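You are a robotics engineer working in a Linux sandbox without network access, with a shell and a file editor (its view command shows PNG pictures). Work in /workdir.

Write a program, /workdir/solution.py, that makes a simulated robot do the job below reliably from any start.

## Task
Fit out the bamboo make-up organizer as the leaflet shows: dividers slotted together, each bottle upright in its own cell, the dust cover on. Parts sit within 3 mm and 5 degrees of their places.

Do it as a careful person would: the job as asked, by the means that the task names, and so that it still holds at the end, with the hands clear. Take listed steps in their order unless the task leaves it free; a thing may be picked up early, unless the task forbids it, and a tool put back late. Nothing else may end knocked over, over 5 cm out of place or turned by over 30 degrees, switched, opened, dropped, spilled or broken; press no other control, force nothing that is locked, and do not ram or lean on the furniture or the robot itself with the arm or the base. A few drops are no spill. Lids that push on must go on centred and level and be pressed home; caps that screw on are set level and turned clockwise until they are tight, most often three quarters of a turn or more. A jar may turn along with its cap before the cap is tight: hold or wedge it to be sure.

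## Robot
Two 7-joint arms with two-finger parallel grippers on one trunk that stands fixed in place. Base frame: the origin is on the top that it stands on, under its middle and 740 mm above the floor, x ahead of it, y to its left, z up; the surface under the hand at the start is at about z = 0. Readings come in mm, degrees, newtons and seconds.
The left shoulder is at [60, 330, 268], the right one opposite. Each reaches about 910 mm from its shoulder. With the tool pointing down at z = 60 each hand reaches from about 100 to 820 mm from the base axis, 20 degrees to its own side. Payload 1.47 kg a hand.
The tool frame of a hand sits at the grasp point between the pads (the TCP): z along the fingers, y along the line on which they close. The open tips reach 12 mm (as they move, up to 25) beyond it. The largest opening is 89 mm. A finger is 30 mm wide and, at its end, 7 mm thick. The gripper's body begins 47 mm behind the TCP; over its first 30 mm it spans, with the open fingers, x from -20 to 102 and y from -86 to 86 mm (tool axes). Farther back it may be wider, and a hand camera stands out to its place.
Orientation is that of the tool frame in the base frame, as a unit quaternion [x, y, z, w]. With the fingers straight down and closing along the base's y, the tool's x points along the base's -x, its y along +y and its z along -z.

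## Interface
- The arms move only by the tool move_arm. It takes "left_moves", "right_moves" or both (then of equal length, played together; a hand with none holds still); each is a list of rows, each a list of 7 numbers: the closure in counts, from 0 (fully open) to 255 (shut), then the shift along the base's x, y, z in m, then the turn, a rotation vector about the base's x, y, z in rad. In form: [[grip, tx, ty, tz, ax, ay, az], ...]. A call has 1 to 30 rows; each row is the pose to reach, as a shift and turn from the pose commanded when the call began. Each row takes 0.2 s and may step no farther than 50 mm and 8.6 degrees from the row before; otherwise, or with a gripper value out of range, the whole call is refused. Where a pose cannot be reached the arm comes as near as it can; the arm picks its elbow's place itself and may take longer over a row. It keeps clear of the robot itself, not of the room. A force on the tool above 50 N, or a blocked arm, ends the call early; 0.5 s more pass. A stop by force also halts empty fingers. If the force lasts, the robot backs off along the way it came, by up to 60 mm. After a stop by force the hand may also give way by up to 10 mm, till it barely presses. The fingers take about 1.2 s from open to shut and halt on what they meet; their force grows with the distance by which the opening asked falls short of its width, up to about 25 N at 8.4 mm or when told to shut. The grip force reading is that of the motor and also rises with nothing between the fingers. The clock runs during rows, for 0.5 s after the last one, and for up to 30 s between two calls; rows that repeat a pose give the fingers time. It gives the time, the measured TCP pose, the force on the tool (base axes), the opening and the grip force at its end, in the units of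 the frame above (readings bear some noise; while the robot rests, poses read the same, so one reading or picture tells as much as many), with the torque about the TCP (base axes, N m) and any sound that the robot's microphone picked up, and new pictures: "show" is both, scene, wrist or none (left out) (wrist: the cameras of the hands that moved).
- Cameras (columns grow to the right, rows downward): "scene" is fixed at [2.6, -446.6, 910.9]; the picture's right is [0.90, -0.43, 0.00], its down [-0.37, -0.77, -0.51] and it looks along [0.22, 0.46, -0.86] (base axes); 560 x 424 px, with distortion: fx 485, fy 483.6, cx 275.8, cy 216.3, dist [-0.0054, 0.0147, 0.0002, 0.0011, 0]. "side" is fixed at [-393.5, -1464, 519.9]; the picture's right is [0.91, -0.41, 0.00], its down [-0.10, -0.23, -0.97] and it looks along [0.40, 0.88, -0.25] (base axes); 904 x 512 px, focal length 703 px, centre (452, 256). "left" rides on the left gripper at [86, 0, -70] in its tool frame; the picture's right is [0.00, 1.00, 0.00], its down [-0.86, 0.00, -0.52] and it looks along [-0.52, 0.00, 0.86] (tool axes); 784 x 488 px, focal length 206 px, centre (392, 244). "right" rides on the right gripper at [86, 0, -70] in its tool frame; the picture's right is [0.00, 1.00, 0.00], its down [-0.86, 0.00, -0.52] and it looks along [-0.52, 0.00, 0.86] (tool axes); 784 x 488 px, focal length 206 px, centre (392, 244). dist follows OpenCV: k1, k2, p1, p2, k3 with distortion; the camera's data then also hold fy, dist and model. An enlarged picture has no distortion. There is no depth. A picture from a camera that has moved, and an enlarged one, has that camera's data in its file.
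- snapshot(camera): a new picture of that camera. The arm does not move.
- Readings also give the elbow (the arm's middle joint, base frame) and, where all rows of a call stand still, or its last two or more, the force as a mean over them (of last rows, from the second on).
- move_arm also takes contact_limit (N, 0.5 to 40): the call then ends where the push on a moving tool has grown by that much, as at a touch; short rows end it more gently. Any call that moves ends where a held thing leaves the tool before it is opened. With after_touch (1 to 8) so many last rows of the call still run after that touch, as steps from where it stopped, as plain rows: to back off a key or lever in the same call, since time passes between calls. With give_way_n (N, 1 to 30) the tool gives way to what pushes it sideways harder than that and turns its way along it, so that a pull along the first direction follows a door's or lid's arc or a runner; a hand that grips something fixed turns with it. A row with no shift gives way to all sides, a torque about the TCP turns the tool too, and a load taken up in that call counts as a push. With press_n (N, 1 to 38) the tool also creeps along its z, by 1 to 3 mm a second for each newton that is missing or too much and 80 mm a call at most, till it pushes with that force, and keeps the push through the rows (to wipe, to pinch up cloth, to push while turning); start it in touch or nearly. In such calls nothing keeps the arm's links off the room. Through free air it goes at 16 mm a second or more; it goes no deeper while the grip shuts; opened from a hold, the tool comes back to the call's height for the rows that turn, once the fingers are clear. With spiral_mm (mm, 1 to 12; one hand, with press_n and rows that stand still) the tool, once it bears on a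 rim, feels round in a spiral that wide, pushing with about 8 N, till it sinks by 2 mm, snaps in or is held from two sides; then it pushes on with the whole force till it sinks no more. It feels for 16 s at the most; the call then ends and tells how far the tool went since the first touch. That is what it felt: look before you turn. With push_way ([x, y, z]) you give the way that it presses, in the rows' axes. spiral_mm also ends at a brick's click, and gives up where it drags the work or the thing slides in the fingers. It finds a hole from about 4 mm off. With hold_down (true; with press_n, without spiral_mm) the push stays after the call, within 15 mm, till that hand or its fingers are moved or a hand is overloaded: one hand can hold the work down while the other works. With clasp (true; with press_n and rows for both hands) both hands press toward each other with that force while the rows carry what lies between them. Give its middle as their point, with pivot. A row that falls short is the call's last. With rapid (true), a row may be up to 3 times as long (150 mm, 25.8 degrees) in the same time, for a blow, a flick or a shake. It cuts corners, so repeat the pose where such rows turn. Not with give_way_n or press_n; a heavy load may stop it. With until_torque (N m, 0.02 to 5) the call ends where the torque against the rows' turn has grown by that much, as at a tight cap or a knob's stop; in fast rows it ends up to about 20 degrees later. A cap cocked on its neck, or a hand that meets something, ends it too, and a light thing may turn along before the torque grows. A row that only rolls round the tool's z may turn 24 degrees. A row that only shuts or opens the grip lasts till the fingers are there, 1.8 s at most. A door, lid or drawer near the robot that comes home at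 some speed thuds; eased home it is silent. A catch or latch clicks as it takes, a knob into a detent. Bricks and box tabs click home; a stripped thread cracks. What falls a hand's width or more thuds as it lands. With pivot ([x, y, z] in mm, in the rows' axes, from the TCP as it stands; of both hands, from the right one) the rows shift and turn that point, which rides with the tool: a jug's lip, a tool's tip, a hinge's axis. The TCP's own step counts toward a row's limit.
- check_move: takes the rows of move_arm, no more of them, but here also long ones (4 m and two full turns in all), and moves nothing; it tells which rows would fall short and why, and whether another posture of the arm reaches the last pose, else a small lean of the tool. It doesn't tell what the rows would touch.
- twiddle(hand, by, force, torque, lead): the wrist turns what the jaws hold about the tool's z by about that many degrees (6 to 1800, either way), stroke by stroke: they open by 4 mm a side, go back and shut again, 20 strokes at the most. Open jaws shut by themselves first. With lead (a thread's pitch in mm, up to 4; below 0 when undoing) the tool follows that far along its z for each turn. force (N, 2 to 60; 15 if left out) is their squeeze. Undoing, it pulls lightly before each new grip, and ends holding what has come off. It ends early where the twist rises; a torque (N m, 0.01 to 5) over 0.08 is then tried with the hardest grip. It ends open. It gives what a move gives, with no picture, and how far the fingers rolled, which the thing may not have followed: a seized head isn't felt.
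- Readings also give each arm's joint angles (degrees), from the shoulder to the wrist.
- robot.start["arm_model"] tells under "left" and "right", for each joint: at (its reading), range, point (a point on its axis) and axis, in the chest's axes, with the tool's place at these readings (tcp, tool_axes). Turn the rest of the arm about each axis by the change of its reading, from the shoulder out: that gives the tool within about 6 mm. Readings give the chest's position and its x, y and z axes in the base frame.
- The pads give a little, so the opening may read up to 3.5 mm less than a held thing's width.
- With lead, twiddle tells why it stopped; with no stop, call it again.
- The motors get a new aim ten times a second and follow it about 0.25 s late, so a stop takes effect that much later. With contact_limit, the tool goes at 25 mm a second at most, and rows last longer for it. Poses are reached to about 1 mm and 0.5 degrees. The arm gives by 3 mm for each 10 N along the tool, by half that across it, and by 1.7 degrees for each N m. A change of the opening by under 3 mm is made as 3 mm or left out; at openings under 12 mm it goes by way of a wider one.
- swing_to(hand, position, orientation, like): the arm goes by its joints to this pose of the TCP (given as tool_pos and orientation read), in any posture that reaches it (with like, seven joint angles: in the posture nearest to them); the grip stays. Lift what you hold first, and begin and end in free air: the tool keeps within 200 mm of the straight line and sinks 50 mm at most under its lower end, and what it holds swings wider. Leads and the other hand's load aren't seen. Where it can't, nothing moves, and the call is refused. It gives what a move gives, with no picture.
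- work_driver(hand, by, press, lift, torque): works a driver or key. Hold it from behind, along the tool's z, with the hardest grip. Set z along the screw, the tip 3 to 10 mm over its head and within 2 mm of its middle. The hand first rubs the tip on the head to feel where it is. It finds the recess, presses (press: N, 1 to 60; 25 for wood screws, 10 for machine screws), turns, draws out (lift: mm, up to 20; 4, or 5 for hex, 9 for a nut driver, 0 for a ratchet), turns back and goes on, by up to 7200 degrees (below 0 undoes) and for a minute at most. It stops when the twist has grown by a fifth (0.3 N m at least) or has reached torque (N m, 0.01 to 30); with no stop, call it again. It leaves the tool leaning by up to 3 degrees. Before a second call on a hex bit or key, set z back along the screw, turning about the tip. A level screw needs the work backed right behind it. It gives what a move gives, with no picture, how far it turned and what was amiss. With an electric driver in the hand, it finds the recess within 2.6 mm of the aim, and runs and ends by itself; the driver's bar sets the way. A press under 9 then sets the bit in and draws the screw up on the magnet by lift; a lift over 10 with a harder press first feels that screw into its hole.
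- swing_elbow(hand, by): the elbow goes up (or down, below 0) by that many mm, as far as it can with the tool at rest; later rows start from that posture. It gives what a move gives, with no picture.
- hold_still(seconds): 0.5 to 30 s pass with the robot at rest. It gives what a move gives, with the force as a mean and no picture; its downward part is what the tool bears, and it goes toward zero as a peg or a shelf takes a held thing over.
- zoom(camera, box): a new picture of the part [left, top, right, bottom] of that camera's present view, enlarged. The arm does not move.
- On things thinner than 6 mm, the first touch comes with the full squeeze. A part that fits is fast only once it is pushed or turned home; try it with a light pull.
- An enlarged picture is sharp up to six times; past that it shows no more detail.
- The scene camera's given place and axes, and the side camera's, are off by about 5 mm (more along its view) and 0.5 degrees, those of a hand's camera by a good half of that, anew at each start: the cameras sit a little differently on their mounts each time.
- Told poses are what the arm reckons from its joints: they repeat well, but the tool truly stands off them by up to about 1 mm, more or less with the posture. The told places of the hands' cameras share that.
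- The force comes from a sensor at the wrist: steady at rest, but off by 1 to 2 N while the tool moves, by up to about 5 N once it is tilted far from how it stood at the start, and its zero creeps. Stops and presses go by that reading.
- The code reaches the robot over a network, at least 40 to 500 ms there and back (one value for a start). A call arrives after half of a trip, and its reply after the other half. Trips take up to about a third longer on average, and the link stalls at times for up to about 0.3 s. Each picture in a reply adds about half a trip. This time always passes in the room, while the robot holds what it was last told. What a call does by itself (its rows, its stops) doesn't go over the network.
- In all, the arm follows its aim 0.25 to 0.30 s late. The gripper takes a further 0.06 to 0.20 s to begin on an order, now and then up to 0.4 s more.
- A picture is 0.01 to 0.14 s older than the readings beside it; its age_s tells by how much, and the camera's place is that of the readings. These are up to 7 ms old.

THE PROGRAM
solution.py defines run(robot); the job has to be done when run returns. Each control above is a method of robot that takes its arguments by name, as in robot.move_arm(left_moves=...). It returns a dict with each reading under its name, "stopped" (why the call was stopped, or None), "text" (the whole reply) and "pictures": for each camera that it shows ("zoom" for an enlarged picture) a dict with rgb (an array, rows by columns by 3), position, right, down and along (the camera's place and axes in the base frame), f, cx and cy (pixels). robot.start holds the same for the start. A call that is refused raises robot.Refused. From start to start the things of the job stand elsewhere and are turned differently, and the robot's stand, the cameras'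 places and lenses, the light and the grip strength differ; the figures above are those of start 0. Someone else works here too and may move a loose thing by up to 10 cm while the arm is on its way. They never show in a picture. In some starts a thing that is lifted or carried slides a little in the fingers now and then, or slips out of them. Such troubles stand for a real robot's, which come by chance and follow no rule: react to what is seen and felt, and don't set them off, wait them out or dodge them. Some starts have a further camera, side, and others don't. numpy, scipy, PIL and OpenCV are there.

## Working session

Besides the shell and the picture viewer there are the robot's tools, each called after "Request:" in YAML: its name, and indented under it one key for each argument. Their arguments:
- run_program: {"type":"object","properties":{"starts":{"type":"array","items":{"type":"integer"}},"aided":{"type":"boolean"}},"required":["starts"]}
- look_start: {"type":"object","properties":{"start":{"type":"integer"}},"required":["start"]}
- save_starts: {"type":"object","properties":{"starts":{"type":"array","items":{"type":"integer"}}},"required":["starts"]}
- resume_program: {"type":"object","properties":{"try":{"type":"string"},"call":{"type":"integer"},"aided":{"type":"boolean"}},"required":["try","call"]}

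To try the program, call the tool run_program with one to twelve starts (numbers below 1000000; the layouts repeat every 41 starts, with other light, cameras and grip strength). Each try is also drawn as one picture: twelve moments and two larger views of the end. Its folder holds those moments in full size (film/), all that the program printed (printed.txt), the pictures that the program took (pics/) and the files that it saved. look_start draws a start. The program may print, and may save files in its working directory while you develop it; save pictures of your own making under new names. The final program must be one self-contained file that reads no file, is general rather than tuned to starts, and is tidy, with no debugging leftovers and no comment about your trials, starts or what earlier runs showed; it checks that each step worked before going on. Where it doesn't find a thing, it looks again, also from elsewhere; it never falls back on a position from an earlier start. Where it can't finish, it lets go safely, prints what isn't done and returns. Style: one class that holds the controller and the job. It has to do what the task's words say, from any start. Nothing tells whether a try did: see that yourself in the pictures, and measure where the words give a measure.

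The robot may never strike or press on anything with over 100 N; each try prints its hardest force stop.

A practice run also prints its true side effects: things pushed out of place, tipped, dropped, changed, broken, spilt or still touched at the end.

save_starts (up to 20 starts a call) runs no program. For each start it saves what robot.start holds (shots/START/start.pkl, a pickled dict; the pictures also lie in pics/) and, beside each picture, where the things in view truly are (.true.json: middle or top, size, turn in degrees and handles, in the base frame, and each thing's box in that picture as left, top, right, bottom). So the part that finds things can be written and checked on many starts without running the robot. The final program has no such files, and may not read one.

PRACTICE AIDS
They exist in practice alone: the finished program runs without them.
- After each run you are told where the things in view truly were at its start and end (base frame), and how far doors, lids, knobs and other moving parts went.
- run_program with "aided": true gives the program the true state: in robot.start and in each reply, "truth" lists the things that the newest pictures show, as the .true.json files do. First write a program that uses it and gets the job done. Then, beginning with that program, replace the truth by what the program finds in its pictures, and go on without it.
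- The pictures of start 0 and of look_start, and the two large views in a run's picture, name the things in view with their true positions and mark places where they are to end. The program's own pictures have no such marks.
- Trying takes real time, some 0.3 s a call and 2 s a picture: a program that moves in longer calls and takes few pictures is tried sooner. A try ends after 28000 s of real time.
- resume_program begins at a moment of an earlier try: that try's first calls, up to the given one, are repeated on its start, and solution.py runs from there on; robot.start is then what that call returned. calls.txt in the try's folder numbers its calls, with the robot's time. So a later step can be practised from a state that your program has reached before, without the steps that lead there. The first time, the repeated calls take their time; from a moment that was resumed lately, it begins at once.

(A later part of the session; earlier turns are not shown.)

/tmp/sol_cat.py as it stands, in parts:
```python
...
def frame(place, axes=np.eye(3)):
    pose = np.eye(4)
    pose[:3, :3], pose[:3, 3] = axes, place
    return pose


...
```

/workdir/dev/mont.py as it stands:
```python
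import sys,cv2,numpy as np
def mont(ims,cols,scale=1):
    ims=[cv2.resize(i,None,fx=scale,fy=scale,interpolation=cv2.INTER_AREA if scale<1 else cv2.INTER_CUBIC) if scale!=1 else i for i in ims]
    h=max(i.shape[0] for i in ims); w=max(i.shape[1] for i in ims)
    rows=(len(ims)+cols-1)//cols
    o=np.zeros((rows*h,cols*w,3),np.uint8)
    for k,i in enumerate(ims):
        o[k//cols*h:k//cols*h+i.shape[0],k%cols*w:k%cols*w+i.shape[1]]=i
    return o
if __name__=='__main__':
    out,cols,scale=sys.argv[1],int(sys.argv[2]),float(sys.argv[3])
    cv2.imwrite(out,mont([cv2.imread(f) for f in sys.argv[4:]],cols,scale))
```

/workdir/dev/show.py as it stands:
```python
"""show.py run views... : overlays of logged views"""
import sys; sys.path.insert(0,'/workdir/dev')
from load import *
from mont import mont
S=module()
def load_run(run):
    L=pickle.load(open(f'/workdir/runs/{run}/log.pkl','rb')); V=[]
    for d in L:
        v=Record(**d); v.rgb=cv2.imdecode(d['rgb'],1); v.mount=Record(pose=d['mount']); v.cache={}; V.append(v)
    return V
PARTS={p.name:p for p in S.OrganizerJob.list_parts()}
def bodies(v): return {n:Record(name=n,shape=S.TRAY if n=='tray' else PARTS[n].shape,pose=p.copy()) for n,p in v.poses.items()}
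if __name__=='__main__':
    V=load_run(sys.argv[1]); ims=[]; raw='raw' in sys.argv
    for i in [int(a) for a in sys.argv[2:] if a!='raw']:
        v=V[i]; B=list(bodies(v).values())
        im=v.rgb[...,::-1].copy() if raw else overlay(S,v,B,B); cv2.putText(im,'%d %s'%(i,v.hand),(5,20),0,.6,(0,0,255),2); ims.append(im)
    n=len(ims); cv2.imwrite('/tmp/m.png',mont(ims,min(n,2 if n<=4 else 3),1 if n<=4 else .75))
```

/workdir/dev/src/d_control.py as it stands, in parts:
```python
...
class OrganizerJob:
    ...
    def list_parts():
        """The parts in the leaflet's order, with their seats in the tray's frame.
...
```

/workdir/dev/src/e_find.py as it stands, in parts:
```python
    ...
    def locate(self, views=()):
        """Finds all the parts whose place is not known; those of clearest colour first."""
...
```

Request:
run_program:
  starts: [42,43,45,47,53,63,67,77]
  aided: true

```text
start 42: the program ran to its end; ended at 586 s after 410 calls; force stops 0; side effects: none; picture: runs/019_start42/film.png
truly, at the start (base frame, mm): bamboo organizer middle [223.0, 43.0, 19.0], turned -93.0 degrees; long brown divider middle [207.0, 240.0, 23.0], turned -95.0 degrees; short cream divider middle [286.0, 232.0, 23.0], turned -95.0 degrees; long brown divider middle [247.0, 236.0, 23.0], turned -95.0 degrees; short cream divider middle [326.0, 229.0, 23.0], turned -95.0 degrees; brown foundation bottle middle [380.0, -375.0, 37.0], turned -112.0 degrees; beige foundation bottle middle [186.0, -188.0, 37.0], turned 136.0 degrees; cream foundation bottle middle [512.0, -252.0, 37.0], turned 28.0 degrees; purple nail lacquer bottle middle [291.0, -297.0, 35.0], turned -98.0 degrees; red nail lacquer bottle middle [484.0, -40.0, 35.0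], turned 89.0 degrees; pink nail lacquer bottle middle [325.0, -180.0, 35.0], turned 92.0 degrees; green serum bottle middle [341.0, -108.0, 39.0], turned 73.0 degrees; orange serum bottle middle [399.0, -8.0, 39.0], turned -95.0 degrees; blue serum bottle middle [396.0, -213.0, 39.0], turned 77.0 degrees; clear dust cover middle [573.0, 305.0, 55.0], turned 77.0 degrees; organizer leaflet middle [691.0, -103.0, 133.0], turned -87.0 degrees
truly, at the end (base frame, mm): bamboo organizer middle [224.0, 44.0, 19.0], turned -94.0 degrees; long brown divider middle [223.0, 29.0, 23.0], turned -3.0 degrees; short cream divider middle [251.0, 42.0, 23.0], turned -94.0 degrees; long brown divider middle [226.0, 74.0, 23.0], turned -3.0 degrees; short cream divider middle [198.0, 45.0, 23.0], turned -93.0 degrees; brown foundation bottle middle [380.0, -375.0, 37.0], turned -112.0 degrees; beige foundation bottle middle [186.0, -188.0, 37.0], turned 136.0 degrees; cream foundation bottle middle [174.0, 97.0, 45.0], turned 86.0 degrees; purple nail lacquer bottle middle [291.0, -297.0, 35.0], turned -98.0 degrees; red nail lacquer bottle middle [484.0, -40.0, 35.0], turned 89.0 degrees; pink nail lacquer bottle middle [325.0, -180.0, 35.0], turned 92.0 degrees; green serum bottle middle [341.0, -108.0, 39.0], turned 73.0 degrees; orange serum bottle middle [399.0, -8.0, 39.0], turned -95.0 degrees; blue serum bottle middle [396.0, -213.0, 39.0], turned 77.0 degrees; clear dust cover middle [573.0, 305.0, 55.0], turned 77.0 degrees
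Stopped: the beige foundation would not go into its place. Not done: beige foundation, brown foundation, pink lacquer, red lacquer, purple lacquer, blue serum, orange serum, green serum, dust cover

END done 5 events 0 worst 474.8 mm 50 deg; bad: 9 cpu 162

start 43: the simulator could not run this start; take another

start 45: the program ran to its end; ended at 194 s after 97 calls; force stops 0; side effects: none; picture: runs/019_start45/film.png
truly, at the start (base frame, mm): bamboo organizer middle [334.0, 34.0, 19.0], turned -177.0 degrees; long brown divider middle [228.0, 268.0, 23.0], turned -106.0 degrees; short cream divider middle [305.0, 246.0, 23.0], turned -106.0 degrees; long brown divider middle [266.0, 257.0, 23.0], turned -106.0 degrees; short cream divider middle [343.0, 235.0, 23.0], turned -106.0 degrees; brown foundation bottle middle [157.0, -375.0, 37.0], turned -127.0 degrees; beige foundation bottle middle [207.0, -6.0, 37.0], turned 2.0 degrees; cream foundation bottle middle [551.0, -219.0, 37.0], turned -44.0 degrees; purple nail lacquer bottle middle [237.0, -103.0, 35.0], turned 93.0 degrees; red nail lacquer bottle middle [331.0, -275.0, 35.0], turned -9.0 degrees; pink nail lacquer bottle middle [474.0, -210.0, 35.0], turned -132.0 degrees; green serum bottle middle [489.0, 1.0, 39.0], turned 76.0 degrees; orange serum bottle middle [222.0, -209.0, 39.0], turned -23.0 degrees; blue serum bottle middle [407.0, -197.0, 39.0], turned -150.0 degrees; clear dust cover middle [507.0, 365.0, 55.0], turned -175.0 degrees; organizer leaflet middle [692.0, -159.0, 133.0], turned -88.0 degrees
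truly, at the end (base frame, mm): bamboo organizer middle [334.0, 34.0, 19.0], turned -177.0 degrees; long brown divider middle [228.0, 268.0, 23.0], turned -106.0 degrees; short cream divider middle [305.0, 246.0, 23.0], turned -106.0 degrees; long brown divider middle [266.0, 257.0, 23.0], turned -106.0 degrees; short cream divider middle [343.0, 235.0, 23.0], turned -106.0 degrees; brown foundation bottle middle [157.0, -375.0, 37.0], turned -127.0 degrees; beige foundation bottle middle [207.0, -6.0, 37.0], turned 2.0 degrees; cream foundation bottle middle [551.0, -219.0, 37.0], turned -44.0 degrees; purple nail lacquer bottle middle [237.0, -103.0, 35.0], turned 93.0 degrees; red nail lacquer bottle middle [331.0, -275.0, 35.0], turned -9.0 degrees; pink nail lacquer bottle middle [474.0, -210.0, 35.0], turned -132.0 degrees; green serum bottle middle [489.0, 1.0, 39.0], turned 76.0 degrees; orange serum bottle middle [222.0, -209.0, 39.0], turned -23.0 degrees; blue serum bottle middle [407.0, -197.0, 39.0], turned -150.0 degrees; clear dust cover middle [507.0, 365.0, 55.0], turned -175.0 degrees
Stopped: the brown foundation could not be seen closely. Not done: long divider 1, long divider 2, short divider 1, short divider 2, cream foundation, beige foundation, brown foundation, pink lacquer, red lacquer, purple lacquer, blue serum, orange serum, green serum, dust cover
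[ 151|c78|v19] LOSE brown foundation [ 156.72 -373.36   -0.  ] {'name': 'brown foundation 
[ 162|c84|v21] LOSE brown foundation [205.98  -4.98   0.  ] {'name': 'brown foundation bot
[ 172|c90|v23] LOSE brown foundation [ 156.47 -372.61   -0.  ] {'name': 'brown foundation 
[ 180|c93|v24] LOSE brown foundation [ 156.77 -374.28   -0.  ] {'name': 'brown foundation 
END done 0 events 4 worst 425.4 mm 90 deg; bad: 14 cpu 165

start 47: the program ran to its end; ended at 1247 s after 736 calls; force stops 0; side effects: none; picture: runs/019_start47/film.png
truly, at the start (base frame, mm): bamboo organizer middle [252.0, 180.0, 19.0], turned -99.0 degrees; long brown divider middle [177.0, 441.0, 23.0], turned -116.0 degrees; short cream divider middle [249.0, 406.0, 23.0], turned -116.0 degrees; long brown divider middle [213.0, 423.0, 23.0], turned -116.0 degrees; short cream divider middle [285.0, 389.0, 23.0], turned -116.0 degrees; brown foundation bottle middle [296.0, -117.0, 37.0], turned -145.0 degrees; beige foundation bottle middle [195.0, -179.0, 37.0], turned 15.0 degrees; cream foundation bottle middle [423.0, -18.0, 37.0], turned 77.0 degrees; purple nail lacquer bottle middle [512.0, -133.0, 35.0], turned 39.0 degrees; red nail lacquer bottle middle [414.0, 78.0, 35.0], turned 150.0 degrees; pink nail lacquer bottle middle [490.0, 23.0, 35.0], turned -56.0 degrees; green serum bottle middle [400.0, -170.0, 39.0], turned 23.0 degrees; orange serum bottle middle [280.0, 30.0, 39.0], turned 134.0 degrees; blue serum bottle middle [82.0, 104.0, 39.0], turned -135.0 degrees; clear dust cover middle [491.0, 408.0, 55.0], turned 96.0 degrees; organizer leaflet middle [671.0, 96.0, 133.0], turned -91.0 degrees
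truly, at the end (base frame, mm): bamboo organizer middle [252.0, 179.0, 19.0], turned -100.0 degrees; long brown divider middle [250.0, 165.0, 23.0], turned 170.0 degrees; short cream divider middle [278.0, 174.0, 23.0], turned -100.0 degrees; long brown divider middle [257.0, 209.0, 23.0], turned 170.0 degrees; short cream divider middle [226.0, 183.0, 23.0], turned -100.0 degrees; brown foundation bottle middle [313.0, 218.0, 45.0], turned -100.0 degrees; beige foundation bottle middle [261.0, 229.0, 45.0], turned 80.0 degrees; cream foundation bottle middle [208.0, 237.0, 45.0], turned 80.0 degrees; purple nail lacquer bottle middle [306.0, 179.0, 43.0], turned 79.0 degrees; red nail lacquer bottle middle [254.0, 186.0, 43.0], turned 81.0 degrees; pink nail lacquer bottle middle [201.0, 195.0, 43.0], turned -100.0 degrees; green serum bottle middle [297.0, 130.0, 47.0], turned 57.0 degrees; orange serum bottle middle [246.0, 138.0, 47.0], turned 142.0 degrees; blue serum bottle middle [193.0, 148.0, 47.0], turned -139.0 degrees; clear dust cover middle [253.0, 178.0, 63.0], turned 80.0 degrees; divider holder middle [235.0, 413.0, 9.0], turned -116.0 degrees

END done 14 events 0 worst 1.8 mm 1 deg; bad: [] cpu 181

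start 53: the simulator could not run this start; take another

start 63: the program did not end by itself; ended at 116 s after 66 calls; force stops 0; side effects: none; picture: runs/019_start63/film.png
truly, at the start (base frame, mm): bamboo organizer middle [361.0, -145.0, 19.0], turned 47.0 degrees; long brown divider middle [65.0, -147.0, 23.0], turned -48.0 degrees; short cream divider middle [125.0, -93.0, 23.0], turned -48.0 degrees; long brown divider middle [95.0, -120.0, 23.0], turned -48.0 degrees; short cream divider middle [154.0, -66.0, 23.0], turned -48.0 degrees; brown foundation bottle middle [452.0, -310.0, 37.0], turned -137.0 degrees; beige foundation bottle middle [535.0, -290.0, 37.0], turned 73.0 degrees; cream foundation bottle middle [500.0, -64.0, 37.0], turned 132.0 degrees; purple nail lacquer bottle middle [209.0, -334.0, 35.0], turned -95.0 degrees; red nail lacquer bottle middle [501.0, -535.0, 35.0], turned 112.0 degrees; pink nail lacquer bottle middle [393.0, -461.0, 35.0], turned 44.0 degrees; green serum bottle middle [441.0, 10.0, 39.0], turned -150.0 degrees; orange serum bottle middle [581.0, -479.0, 39.0], turned 48.0 degrees; blue serum bottle middle [508.0, -211.0, 39.0], turned 127.0 degrees; clear dust cover middle [332.0, 171.0, 55.0], turned 114.0 degrees; organizer leaflet middle [658.0, 26.0, 133.0], turned -47.0 degrees
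truly, at the end (base frame, mm): bamboo organizer middle [361.0, -145.0, 19.0], turned 47.0 degrees; long brown divider middle [65.0, -147.0, 23.0], turned -48.0 degrees; short cream divider middle [125.0, -93.0, 23.0], turned -48.0 degrees; long brown divider middle [95.0, -120.0, 23.0], turned -48.0 degrees; short cream divider middle [154.0, -66.0, 23.0], turned -48.0 degrees; brown foundation bottle middle [452.0, -310.0, 37.0], turned -137.0 degrees; beige foundation bottle middle [535.0, -290.0, 37.0], turned 73.0 degrees; cream foundation bottle middle [500.0, -64.0, 37.0], turned 132.0 degrees; purple nail lacquer bottle middle [209.0, -334.0, 35.0], turned -95.0 degrees; red nail lacquer bottle middle [501.0, -535.0, 35.0], turned 112.0 degrees; pink nail lacquer bottle middle [393.0, -461.0, 35.0], turned 44.0 degrees; green serum bottle middle [441.0, 10.0, 39.0], turned -150.0 degrees; orange serum bottle middle [581.0, -479.0, 39.0], turned 48.0 degrees; blue serum bottle middle [508.0, -211.0, 39.0], turned 127.0 degrees; clear dust cover middle [332.0, 171.0, 55.0], turned 114.0 degrees; divider holder middle [110.0, -107.0, 9.0], turned -48.0 degrees

start 67: the simulator could not run this start; take another

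start 77: the program ran to its end; ended at 172 s after 111 calls; force stops 0; side effects: none; picture: runs/019_start77/film.png
truly, at the start (base frame, mm): bamboo organizer middle [385.0, -50.0, 19.0], turned -107.0 degrees; long brown divider middle [75.0, 108.0, 23.0], turned -72.0 degrees; short cream divider middle [151.0, 133.0, 23.0], turned -72.0 degrees; long brown divider middle [113.0, 121.0, 23.0], turned -72.0 degrees; short cream divider middle [189.0, 145.0, 23.0], turned -72.0 degrees; brown foundation bottle middle [310.0, -230.0, 37.0], turned 145.0 degrees; beige foundation bottle middle [504.0, -379.0, 37.0], turned -17.0 degrees; cream foundation bottle middle [357.0, -296.0, 37.0], turned -122.0 degrees; purple nail lacquer bottle middle [254.0, -321.0, 35.0], turned -129.0 degrees; red nail lacquer bottle middle [233.0, -16.0, 35.0], turned -170.0 degrees; pink nail lacquer bottle middle [-4.0, -91.0, 35.0], turned 73.0 degrees; green serum bottle middle [166.0, -417.0, 39.0], turned 130.0 degrees; orange serum bottle middle [227.0, -202.0, 39.0], turned -114.0 degrees; blue serum bottle middle [265.0, -386.0, 39.0], turned -71.0 degrees; clear dust cover middle [416.0, 252.0, 55.0], turned -1.0 degrees; organizer leaflet middle [625.0, -75.0, 133.0], turned -93.0 degrees
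truly, at the end (base frame, mm): bamboo organizer middle [385.0, -50.0, 19.0], turned -107.0 degrees; long brown divider middle [75.0, 108.0, 23.0], turned -72.0 degrees; short cream divider middle [151.0, 133.0, 23.0], turned -72.0 degrees; long brown divider middle [113.0, 121.0, 23.0], turned -72.0 degrees; short cream divider middle [189.0, 145.0, 23.0], turned -72.0 degrees; brown foundation bottle middle [310.0, -230.0, 37.0], turned 145.0 degrees; beige foundation bottle middle [504.0, -379.0, 37.0], turned -17.0 degrees; cream foundation bottle middle [357.0, -296.0, 37.0], turned -122.0 degrees; purple nail lacquer bottle middle [254.0, -321.0, 35.0], turned -129.0 degrees; red nail lacquer bottle middle [233.0, -16.0, 35.0], turned -170.0 degrees; pink nail lacquer bottle middle [-4.0, -91.0, 35.0], turned 73.0 degrees; green serum bottle middle [166.0, -417.0, 39.0], turned 130.0 degrees; orange serum bottle middle [227.0, -202.0, 39.0], turned -114.0 degrees; blue serum bottle middle [265.0, -386.0, 39.0], turned -71.0 degrees; clear dust cover middle [416.0, 252.0, 55.0], turned -1.0 degrees
Stopped: the long divider 1 would not go into its place. Not done: long divider 1, long divider 2, short divider 1, short divider 2, cream foundation, beige foundation, brown foundation, pink lacquer, red lacquer, purple lacquer, blue serum, orange serum, green serum, dust cover

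END done 0 events 0 worst 405.0 mm 90 deg; bad: 14 cpu 154
```

```bash
cd /workdir; free -m | head -2; ls runs | tail -9; ls runs/019_start63; tail -5 runs/019_start63/printed.txt | cut -c1-200; tail -8 runs/019_start63/log.txt | cut -c1-200; tail -3 runs/019_start63/calls.txt; echo; tail -22 runs/019_start42/log.txt | cut -c1-210; echo; tail -16 runs/019_start77/log.txt | cut -c1-210
```

```text
               total        used        free      shared  buff/cache   available
Mem:            3984         249        3831          13          54        3735
018_start65
019_start42
019_start43
019_start45
019_start47
019_start53
019_start63
019_start67
019_start77
calls.txt
film
film.png
log.txt
pics
printed.txt
solution.py
[ 116|c66|v16] spot walnut [0.65 0.17]
[ 116|c66|v16] spot pink [0.74 0.38 0.25 0.28 0.26]
[ 116|c66|v16] spot red [0.76 0.55 0.32]
[ 116|c66|v16] spot purple [0.71 0.33 0.3 ]
[ 116|c66|v16] spot blue [0.71 0.38 0.2 ]
[ 116|c66|v16] spot orange [0.67 0.63 0.34 0.26 0.34]
[ 116|c66|v16] spot green [0.73 0.31 0.24 0.17 0.23]
[ 116|c66|v16] spot cream [0.88 0.27 0.33 0.36 0.29]
64 112.0 s check_move
65 115.5 s move_arm
66 115.7 s zoom

[ 545|c356|v55] seated 0.68 [-0.04  0.14 -0.56  0.02  0.53  0.15]
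[ 563|c363|v55]   check: left (row 8: the arm would meet the other arm; short by 7.0 mm and 0.0 degrees; another posture of the ar
[ 563|c366|v55]   check: left (row 12: the arm would meet the other arm; short by 48.0 mm and 0.0 degrees; another posture of the 
[ 563|c370|v55] plan beige foundation left spot -0.00 tilt 0.00 rolls 2.01 -68.75 room 57.00 10.27
[ 563|c371|v55]   check: left (row 28: the arm would meet the other arm; short by 6.0 mm and 1.0 degrees; another posture of the a
[ 563|c373|v55]   check: left (row 27: the arm would meet the other arm; short by 4.0 mm and 1.0 degrees; another posture of the a
[ 568|c375|v55]   check: left (row 8: the arm would meet the other arm; short by 7.0 mm and 0.0 degrees; another posture of the ar
[ 568|c378|v55]   check: left (row 12: the arm would meet the other arm; short by 48.0 mm and 0.0 degrees; another posture of the 
[ 568|c382|v55] plan beige foundation left spot -0.00 tilt 0.00 rolls 2.01 -68.75 room 57.00 10.27
[ 568|c383|v55]   check: left (row 28: the arm would meet the other arm; short by 6.0 mm and 1.0 degrees; another posture of the a
[ 568|c385|v55]   check: left (row 27: the arm would meet the other arm; short by 4.0 mm and 1.0 degrees; another posture of the a
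[ 574|c387|v55]   check: left (row 8: the arm would meet the other arm; short by 7.0 mm and 0.0 degrees; another posture of the ar
[ 574|c390|v55]   check: left (row 12: the arm would meet the other arm; short by 49.0 mm and 0.0 degrees; another posture of the 
[ 574|c394|v55] plan beige foundation left spot -0.00 tilt 0.00 rolls 2.01 -68.75 room 57.00 10.27
[ 574|c395|v55]   check: left (row 28: the arm would meet the other arm; short by 6.0 mm and 1.0 degrees; another posture of the a
[ 574|c397|v55]   check: left (row 27: the arm would meet the other arm; short by 4.0 mm and 1.0 degrees; another posture of the a
[ 580|c399|v55]   check: left (row 8: the arm would meet the other arm; short by 7.0 mm and 0.0 degrees; another posture of the ar
[ 580|c402|v55]   check: left (row 12: the arm would meet the other arm; short by 48.0 mm and 0.0 degrees; another posture of the 
[ 580|c406|v55] plan beige foundation left spot -0.00 tilt 0.00 rolls 2.01 -68.75 room 57.00 10.27
[ 580|c407|v55]   check: left (row 28: the arm would meet the other arm; short by 6.0 mm and 1.0 degrees; another posture of the a
[ 580|c409|v55]   check: left (row 27: the arm would meet the other arm; short by 4.0 mm and 1.0 degrees; another posture of the a
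[ 586|c410|v55] end worst 474.8 mm 50 deg; bad: 9

[ 145|c80|v20] recheck brown foundation 0.60 [-0.05  0.33 -2.07]
[ 145|c80|v20] tone 64.281555 48.677635
[ 145|c80|v20] stock {'tray': (385, -50, -107), 'long divider 1': (113, 122, -72), 'long divider 2': (75, 109, -72), 'short divider 1': (189, 146, -72), 'short divider 2': (151, 134, -72), 'cream foundation': (
[ 148|c83|v20] plan long divider 1 right spot -0.00 tilt 0.00 rolls 24.56 -60.04 room 13.00 12.50
[ 148|c84|v20]   check: right (row 19: the arm would meet the other arm; short by 11.0 mm and 2.0 degrees; another posture of the
[ 148|c86|v20]   check: right (row 23: the arm would meet the other arm; short by 8.0 mm and 1.0 degrees; another posture of the 
[ 153|c90|v20] plan long divider 1 right spot -0.00 tilt 0.00 rolls 24.56 -60.04 room 13.00 12.50
[ 153|c91|v20]   check: right (row 19: the arm would meet the other arm; short by 11.0 mm and 2.0 degrees; another posture of the
[ 153|c93|v20]   check: right (row 23: the arm would meet the other arm; short by 8.0 mm and 1.0 degrees; another posture of the 
[ 157|c97|v20] plan long divider 1 right spot -0.00 tilt 0.00 rolls 24.56 -60.04 room 13.00 12.50
[ 157|c98|v20]   check: right (row 19: the arm would meet the other arm; short by 10.0 mm and 2.0 degrees; another posture of the
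[ 157|c100|v20]   check: right (row 23: the arm would meet the other arm; short by 8.0 mm and 1.0 degrees; another posture of the 
[ 162|c104|v20] plan long divider 1 right spot -0.00 tilt 0.00 rolls 24.56 -60.04 room 13.00 12.50
[ 162|c105|v20]   check: right (row 19: the arm would meet the other arm; short by 10.0 mm and 2.0 degrees; another posture of the
[ 162|c107|v20]   check: right (row 23: the arm would meet the other arm; short by 8.0 mm and 1.0 degrees; another posture of the 
[ 172|c111|v20] end worst 405.0 mm 90 deg; bad: 14
```

```bash
cd /workdir && grep -v "spot" runs/019_start45/log.txt | cut -c1-200 | tail -24; echo; grep -c check: runs/019_start47/log.txt; grep -A40 "plan dust" runs/019_start47/log.txt | cut -c1-150
```

```text
[  94|c50|v13] calibrate right 4 3 0.99 [-2.23  2.37  7.48  0.15  0.28 -0.17]
[ 128|c67|v17] calibrate left 4 3 0.98 [-0.16  1.51 -5.17  0.11  0.08  0.03]
[ 146|c75|v18] recheck cream foundation 0.83 [0.02 0.84 0.03]
[ 146|c75|v18] tone 85.02341 80.86154
[ 151|c78|v19] recheck beige foundation 0.75 [0.3  0.09 0.96]
[ 151|c78|v19] tone 63.692616 54.971905
[ 151|c78|v19] LOSE brown foundation [ 156.72 -373.36   -0.  ] {'name': 'brown foundation bottle', 'centre': [157.0, -375.0, 37.0], 'size': [24.0, 39.0, 74.0], 'yaw': -127.0, 'tilt': 0, 'foot_top_z': 
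[ 162|c84|v21] recheck brown foundation 0.34 [-3.02  2.24 -9.67]
[ 162|c84|v21] LOSE brown foundation [205.98  -4.98   0.  ] {'name': 'brown foundation bottle', 'centre': [157.0, -375.0, 37.0], 'size': [24.0, 39.0, 74.0], 'yaw': -127.0, 'tilt': 0, 'foot_top_z': [0.
[ 172|c90|v23] LOSE brown foundation [ 156.47 -372.61   -0.  ] {'name': 'brown foundation bottle', 'centre': [157.0, -375.0, 37.0], 'size': [24.0, 39.0, 74.0], 'yaw': -127.0, 'tilt': 0, 'foot_top_z': 
[ 180|c93|v24] LOSE brown foundation [ 156.77 -374.28   -0.  ] {'name': 'brown foundation bottle', 'centre': [157.0, -375.0, 37.0], 'size': [24.0, 39.0, 74.0], 'yaw': -127.0, 'tilt': 0, 'foot_top_z': 
[ 194|c97|v24] end worst 425.4 mm 90 deg; bad: 14

12
[1128|c665|v111] plan dust cover left spot 0.00 tilt 0.00 rolls -18.81 13.64 room 93.00 17.41
[1134|c668|v112] recheck dust cover 0.51 [-0.29  1.18  0.1 ]
[1149|c675|v112] grip 23.60 [-91.  58.  93. 128. -62.  73.  25.]
[1156|c679|v113] tray 0.48 0.91 [-1.74 -0.12  0.13]
[1156|c680|v114]   slid? 0.00 [-0.56 -0.69  1.54 -0.15  2.24  0.28]
[1156|c680|v114] load 0.49 [ 0.74 -0.73  0.09 -0.67 -0.12  0.28]
[1156|c680|v114]   true load [ 0.04 -0.2  -0.58] yaw 0.10 tilt 0 gap 23.60
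[1163|c683|v115] tray 0.50 0.99 [ 0.38 -0.13  0.01]
[1163|c684|v116]   slid? 0.00 [-0.5   0.15  0.24 -0.08  0.57  0.15]
[1163|c684|v116] load 0.47 [-0.33  0.3  -0.    0.03  0.28  0.19]
[1163|c684|v116]   true load [ 0.14 -0.3   0.23] yaw -0.29 tilt 0 gap 23.60
[1171|c688|v116]   hook [ 1.    4.   -3.29] [0.33 0.46 0.1 ]
[1173|c689|v116]   hook [ 1.    4.   -1.57] [0.11 0.53 0.3 ]
[1174|c690|v116]   hook [1.   4.   0.14] [0.26 0.25 0.2 ]
[1176|c691|v116]   hook [1.   4.   1.86] [ 0.12 -0.08  0.2 ]
[1177|c692|v116]   hook [1.   4.   3.57] [0.36 0.26 0.1 ]
[1179|c693|v116]   hook [1.   4.   5.29] [0.38 0.16 0.1 ]
[1180|c694|v116]   hook [1. 4. 7.] [0.25 0.35 0.2 ]
[1182|c695|v116]   hook [1. 3. 7.] [0.18 0.13 0.2 ]
[1183|c696|v116]   hook [1. 2. 7.] [0.18 0.13 0.1 ]
[1185|c697|v116]   hook [1. 1. 7.] [0.26 0.25 0.1 ]
[1186|c698|v116]   hook [1. 0. 7.] [ 0.23  0.44 -0.  ]
[1188|c699|v116]   hook [ 1. -1.  7.] [0.31 0.56 0.1 ]
[1189|c700|v116]   hook [ 1. -2.  7.] [ 0.74  1.65 -0.5 ]
[1191|c701|v116]   hook [ 1. -3.  7.] [ 1.69  1.4  -0.9 ]
[1192|c702|v116]   hook [ 0.86 -3.    7.14] [0.66 0.31 0.2 ]
[1194|c703|v116]   hook [ 0.71 -3.    7.29] [ 0.71  1.23 -0.5 ]
[1195|c704|v116]   hook [ 0.57 -3.    7.43] [0.28 0.15 0.2 ]
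[1197|c705|v116]   hook [ 0.43 -3.    7.57] [-0.03  0.2  -0.  ]
[1198|c706|v116]   hook [ 0.29 -3.    7.71] [-0.02  0.1  -0.2 ]
[1200|c707|v116]   hook [ 0.14 -3.    7.86] [0.2  0.03 0.1 ]
[1201|c708|v116]   hook [ 0. -3.  8.] [ 1.48  0.25 -0.2 ]
[1231|c728|v116] ease True left 0.5 22.4:-0.5,-1.7,-0.2 2.3:-2.1,-1.5,3.0 2.3:-2.2,-1.3,2.8 2.2:-1.9,-1.3,2.6 1.3:-1.4,-1.5,2.4 0.5:-2.7,-1.6,3.3
[1235|c731|v117] tray 0.49 0.92 [ 0.07  0.54 -0.08]
[1235|c732|v118] seated 0.54 [-1.9   0.17  0.26  0.51  0.3   0.12]
[1247|c736|v118] end worst 1.8 mm 1 deg; bad: []
```

```bash
cd /workdir && for s in 43 53 67; do echo $s $(ls runs/019_start$s); tail -2 runs/019_start$s/log.txt 2>/dev/null | cut -c1-120; done; dmesg 2>/dev/null | tail -5; cat /sys/fs/cgroup/memory.max /sys/fs/cgroup/memory.events 2>/dev/null; cat > dev/c14.py <<'E'
"""offline take_stock search on logged views: time and memory"""
import sys,time,resource,cProfile,pstats; sys.path.insert(0,'/workdir/dev')
from show import *
def job_for(V):
    J=S.OrganizerJob.__new__(S.OrganizerJob); J.parts=J.list_parts(); v=V[-1]
    J.fixtures=[Record(shape=S.POST,pose=np.eye(4))]+[Record(shape=S.PILLAR,pose=S.frame((60,330*s,0))) for s in(1,-1)]
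    J.leaflet=Record(shape=S.LEAFLET,pose=v.leaflet); J.tray=Record(name='tray',shape=S.TRAY,pose=v.poses['tray']); J.holder=Record(shape=S.HOLDER,pose=None); J.table=v.table
    return J
if __name__=='__main__':
    V=load_run(sys.argv[1]); n=[i for i,v in enumerate(V) if len(v.poses)>3][0]; V=V[:n]
    for v in V: v.mount=[w for w in load_run(sys.argv[1])[n:] if w.hand==v.hand][0].mount if False else v.mount
    J=job_for(V); J.say=print; mem=lambda:resource.getrusage(0).ru_maxrss//1024
    print(n,mem()); t=time.process_time(); pr=cProfile.Profile(); pr.enable(); J.locate(V); pr.disable(); print('cpu',time.process_time()-t,'MB',mem())
    pstats.Stats(pr).sort_stats('cumtime').print_stats(14)
E
python3 dev/c14.py 019_start47 | grep -v "^spot\|^$" | cut -c1-130
```

```text
43 log.txt pics printed.txt solution.py
[ 126|c68|v17] spot purple [0.7 0.7]
[ 126|c68|v17] spot blue [0.69 0.26 0.32 0.19]
53 log.txt pics printed.txt solution.py
[ 152|c67|v17] spot walnut [0.14 0.64]
[ 152|c67|v17] spot pink [0.76 0.48 0.27 0.33 0.26]
67 log.txt pics printed.txt solution.py
[ 130|c69|v17] calibrate left 4 3 0.97 [ 0.62  2.16 -1.07 -0.05 -0.03 -0.1 ]
[ 130|c69|v17] spot walnut [0.24 0.61]
18 286Traceback (most recent call last):
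  File "/workdir/dev/c14.py", line 13, in <module>
    print(n,mem()); t=time.process_time(); pr=cProfile.Profile(); pr.enable(); J.locate(V); pr.disable(); print('cpu',time.process_time()-t,'MB',mem())
                                                                               ~~~~~~~~^^^
  File "/tmp/sol_cat.py", line 1010, in locate
    if part.pose is None and not self.look_around(lambda more: self.find(part, more), part.last_seen):
                                 ~~~~~~~~~~~~~~~~^^^^^^^^^^^^^^^^^^^^^^^^^^^^^^^^^^^^^^^^^^^^^^^^^^^^
  File "/tmp/sol_cat.py", line 986, in look_around
    hands = [hand for hand in self.hands if hand.load] or sorted(self.hands, key=lambda hand: hand.parked)
                              ^^^^^^^^^^
AttributeError: 'OrganizerJob' object has no attribute 'hands'. Did you mean: 'holds'?
```

View /workdir/start0/pics/000_side.png

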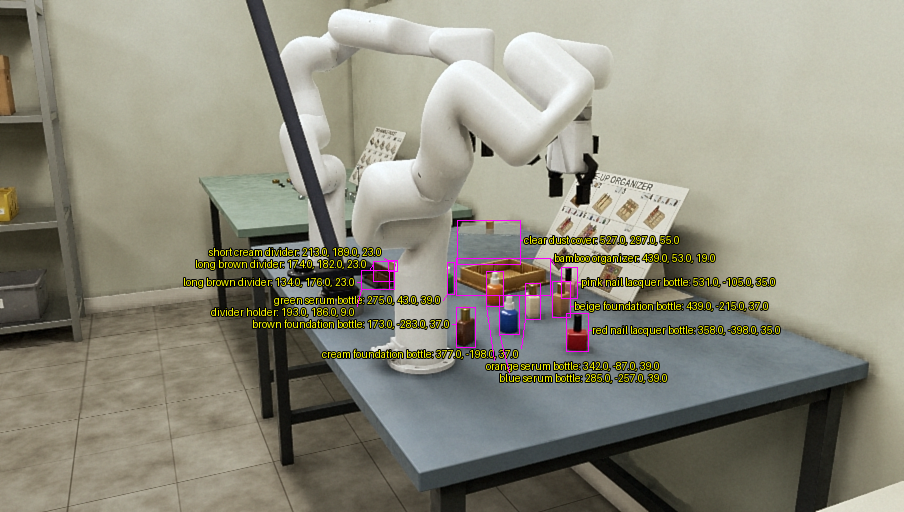

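```bash
cd /workdir && python3 - <<'E'
s=open('dev/c14.py').read()
s=s.replace("J.table=v.table\n","J.table=v.table; J.look_around=lambda *a: print('LOOK AROUND') or True\n")
s=s.replace("    for v in V: v.mount=[w for w in load_run(sys.argv[1])[n:] if w.hand==v.hand][0].mount if False else v.mount\n","")
s=s.replace("V=V[:n]\n","M={w.hand:w.mount for w in V}; V=V[:n]\n    for v in V: v.mount=M[v.hand]\n")
open('dev/c14.py','w').write(s)
E
python3 dev/c14.py 019_start47 | grep -v "^$" | cut -c1-130; ls -la --time-style=full-iso runs/019_start{43,53,67,63,45}/log.txt runs/019_start{43,63}/solution.py runs/019_start{43,53,67,63}/pics | grep -v png | grep -v json | cut -c24-120; for s in 43 53 67 63; do ls -la --time-style=full-iso runs/019_start$s/pics | tail -1 | cut -c24-120; done
```

```text
18 287
spot walnut [0.62 0.14]
spot pink [0.71 0.53 0.42 0.22 0.27]
spot red [0.79 0.39 0.39 0.19]
spot purple [0.65 0.35 0.25 0.24]
spot blue [0.65 0.42 0.18 0.13]
spot orange [0.71 0.3  0.36 0.3  0.19]
spot green [0.66 0.21 0.24 0.3 ]
spot cream [0.72 0.4  0.45 0.26 0.43]
spot beige [0.67 0.39 0.36 0.34 0.32]
spot brown [0.68 0.44 0.6  0.31 0.27]
spot cream [0.4  0.45 0.26 0.43 0.32]
spot beige [0.67 0.39 0.36 0.34 0.32]
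spot brown [0.68 0.44 0.6  0.31 0.27]
spot cream [0.4  0.45 0.26 0.43 0.32]
spot beige [0.67 0.39 0.36 0.34 0.32]
spot brown [0.6  0.31 0.29 0.27 0.58]
spot wood [0.73 0.37 0.18 0.38 0.23]
cpu 38.260932688000004 MB 789
         15337970 function calls (15337243 primitive calls) in 34.155 seconds
   Ordered by: cumulative time
   List reduced from 286 to 14 due to restriction <14>
   ncalls  tottime  percall  cumtime  percall filename:lineno(function)
        1    0.000    0.000   34.155   34.155 /tmp/sol_cat.py:1003(locate)
       11    0.001    0.000   34.154    3.105 /tmp/sol_cat.py:960(find)
       17    0.004    0.000   32.544    1.914 /tmp/sol_cat.py:902(spot)
       79    0.001    0.000   30.449    0.385 /tmp/sol_cat.py:896(match)
       79    0.004    0.000   29.087    0.368 /tmp/sol_cat.py:577(best_fit)
  373/111    0.001    0.000   26.580    0.239 {built-in method builtins.max}
       24    0.000    0.000   26.580    1.107 /tmp/sol_cat.py:976(<genexpr>)
    11115    0.928    0.000   17.498    0.002 /tmp/sol_cat.py:369(in_sight)
      951    1.040    0.001   16.492    0.017 /tmp/sol_cat.py:413(rate_shifts)
   174372    7.306    0.000   16.480    0.000 /tmp/sol_cat.py:154(blocked)
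       79    0.015    0.000   14.092    0.178 /tmp/sol_cat.py:444(search)
     6678    0.651    0.000   13.087    0.002 /tmp/sol_cat.py:377(outline)
      201    0.404    0.002   12.553    0.062 /tmp/sol_cat.py:474(fit)
   753757    5.210    0.000    5.210    0.000 {method 'reduce' of 'numpy.ufunc' objects}
t   407 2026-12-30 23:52:54.015021866 +0000 runs/019_start43/log.txt
t 73399 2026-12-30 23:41:25.177853616 +0000 runs/019_start43/solution.py
t  2832 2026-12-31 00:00:52.147042032 +0000 runs/019_start45/log.txt
t   282 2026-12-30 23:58:28.123035958 +0000 runs/019_start53/log.txt
t   569 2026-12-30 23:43:24.966997864 +0000 runs/019_start63/log.txt
t 73399 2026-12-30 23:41:25.301976205 +0000 runs/019_start63/solution.py
t   230 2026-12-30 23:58:22.499035720 +0000 runs/019_start67/log.txt



t   4096 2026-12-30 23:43:16.153151012 +0000 .
t   4096 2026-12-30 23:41:26.490992867 +0000 ..



t   4096 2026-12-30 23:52:27.211020735 +0000 .
t   4096 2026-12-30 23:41:43.306993576 +0000 ..



t   4096 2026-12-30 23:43:09.752909564 +0000 .
t   4096 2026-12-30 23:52:29.171020818 +0000 ..



t   4096 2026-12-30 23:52:28.463020788 +0000 .
t   4096 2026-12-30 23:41:41.342993493 +0000 ..
t 458786 1970-01-01 00:00:00.000000000 +0000 086_zoom.png
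t 447738 1970-01-01 00:00:00.000000000 +0000 086_zoom.png
t 498385 1970-01-01 00:00:00.000000000 +0000 087_zoom.png
t 430233 1970-01-01 00:00:00.000000000 +0000 083_zoom.png
```

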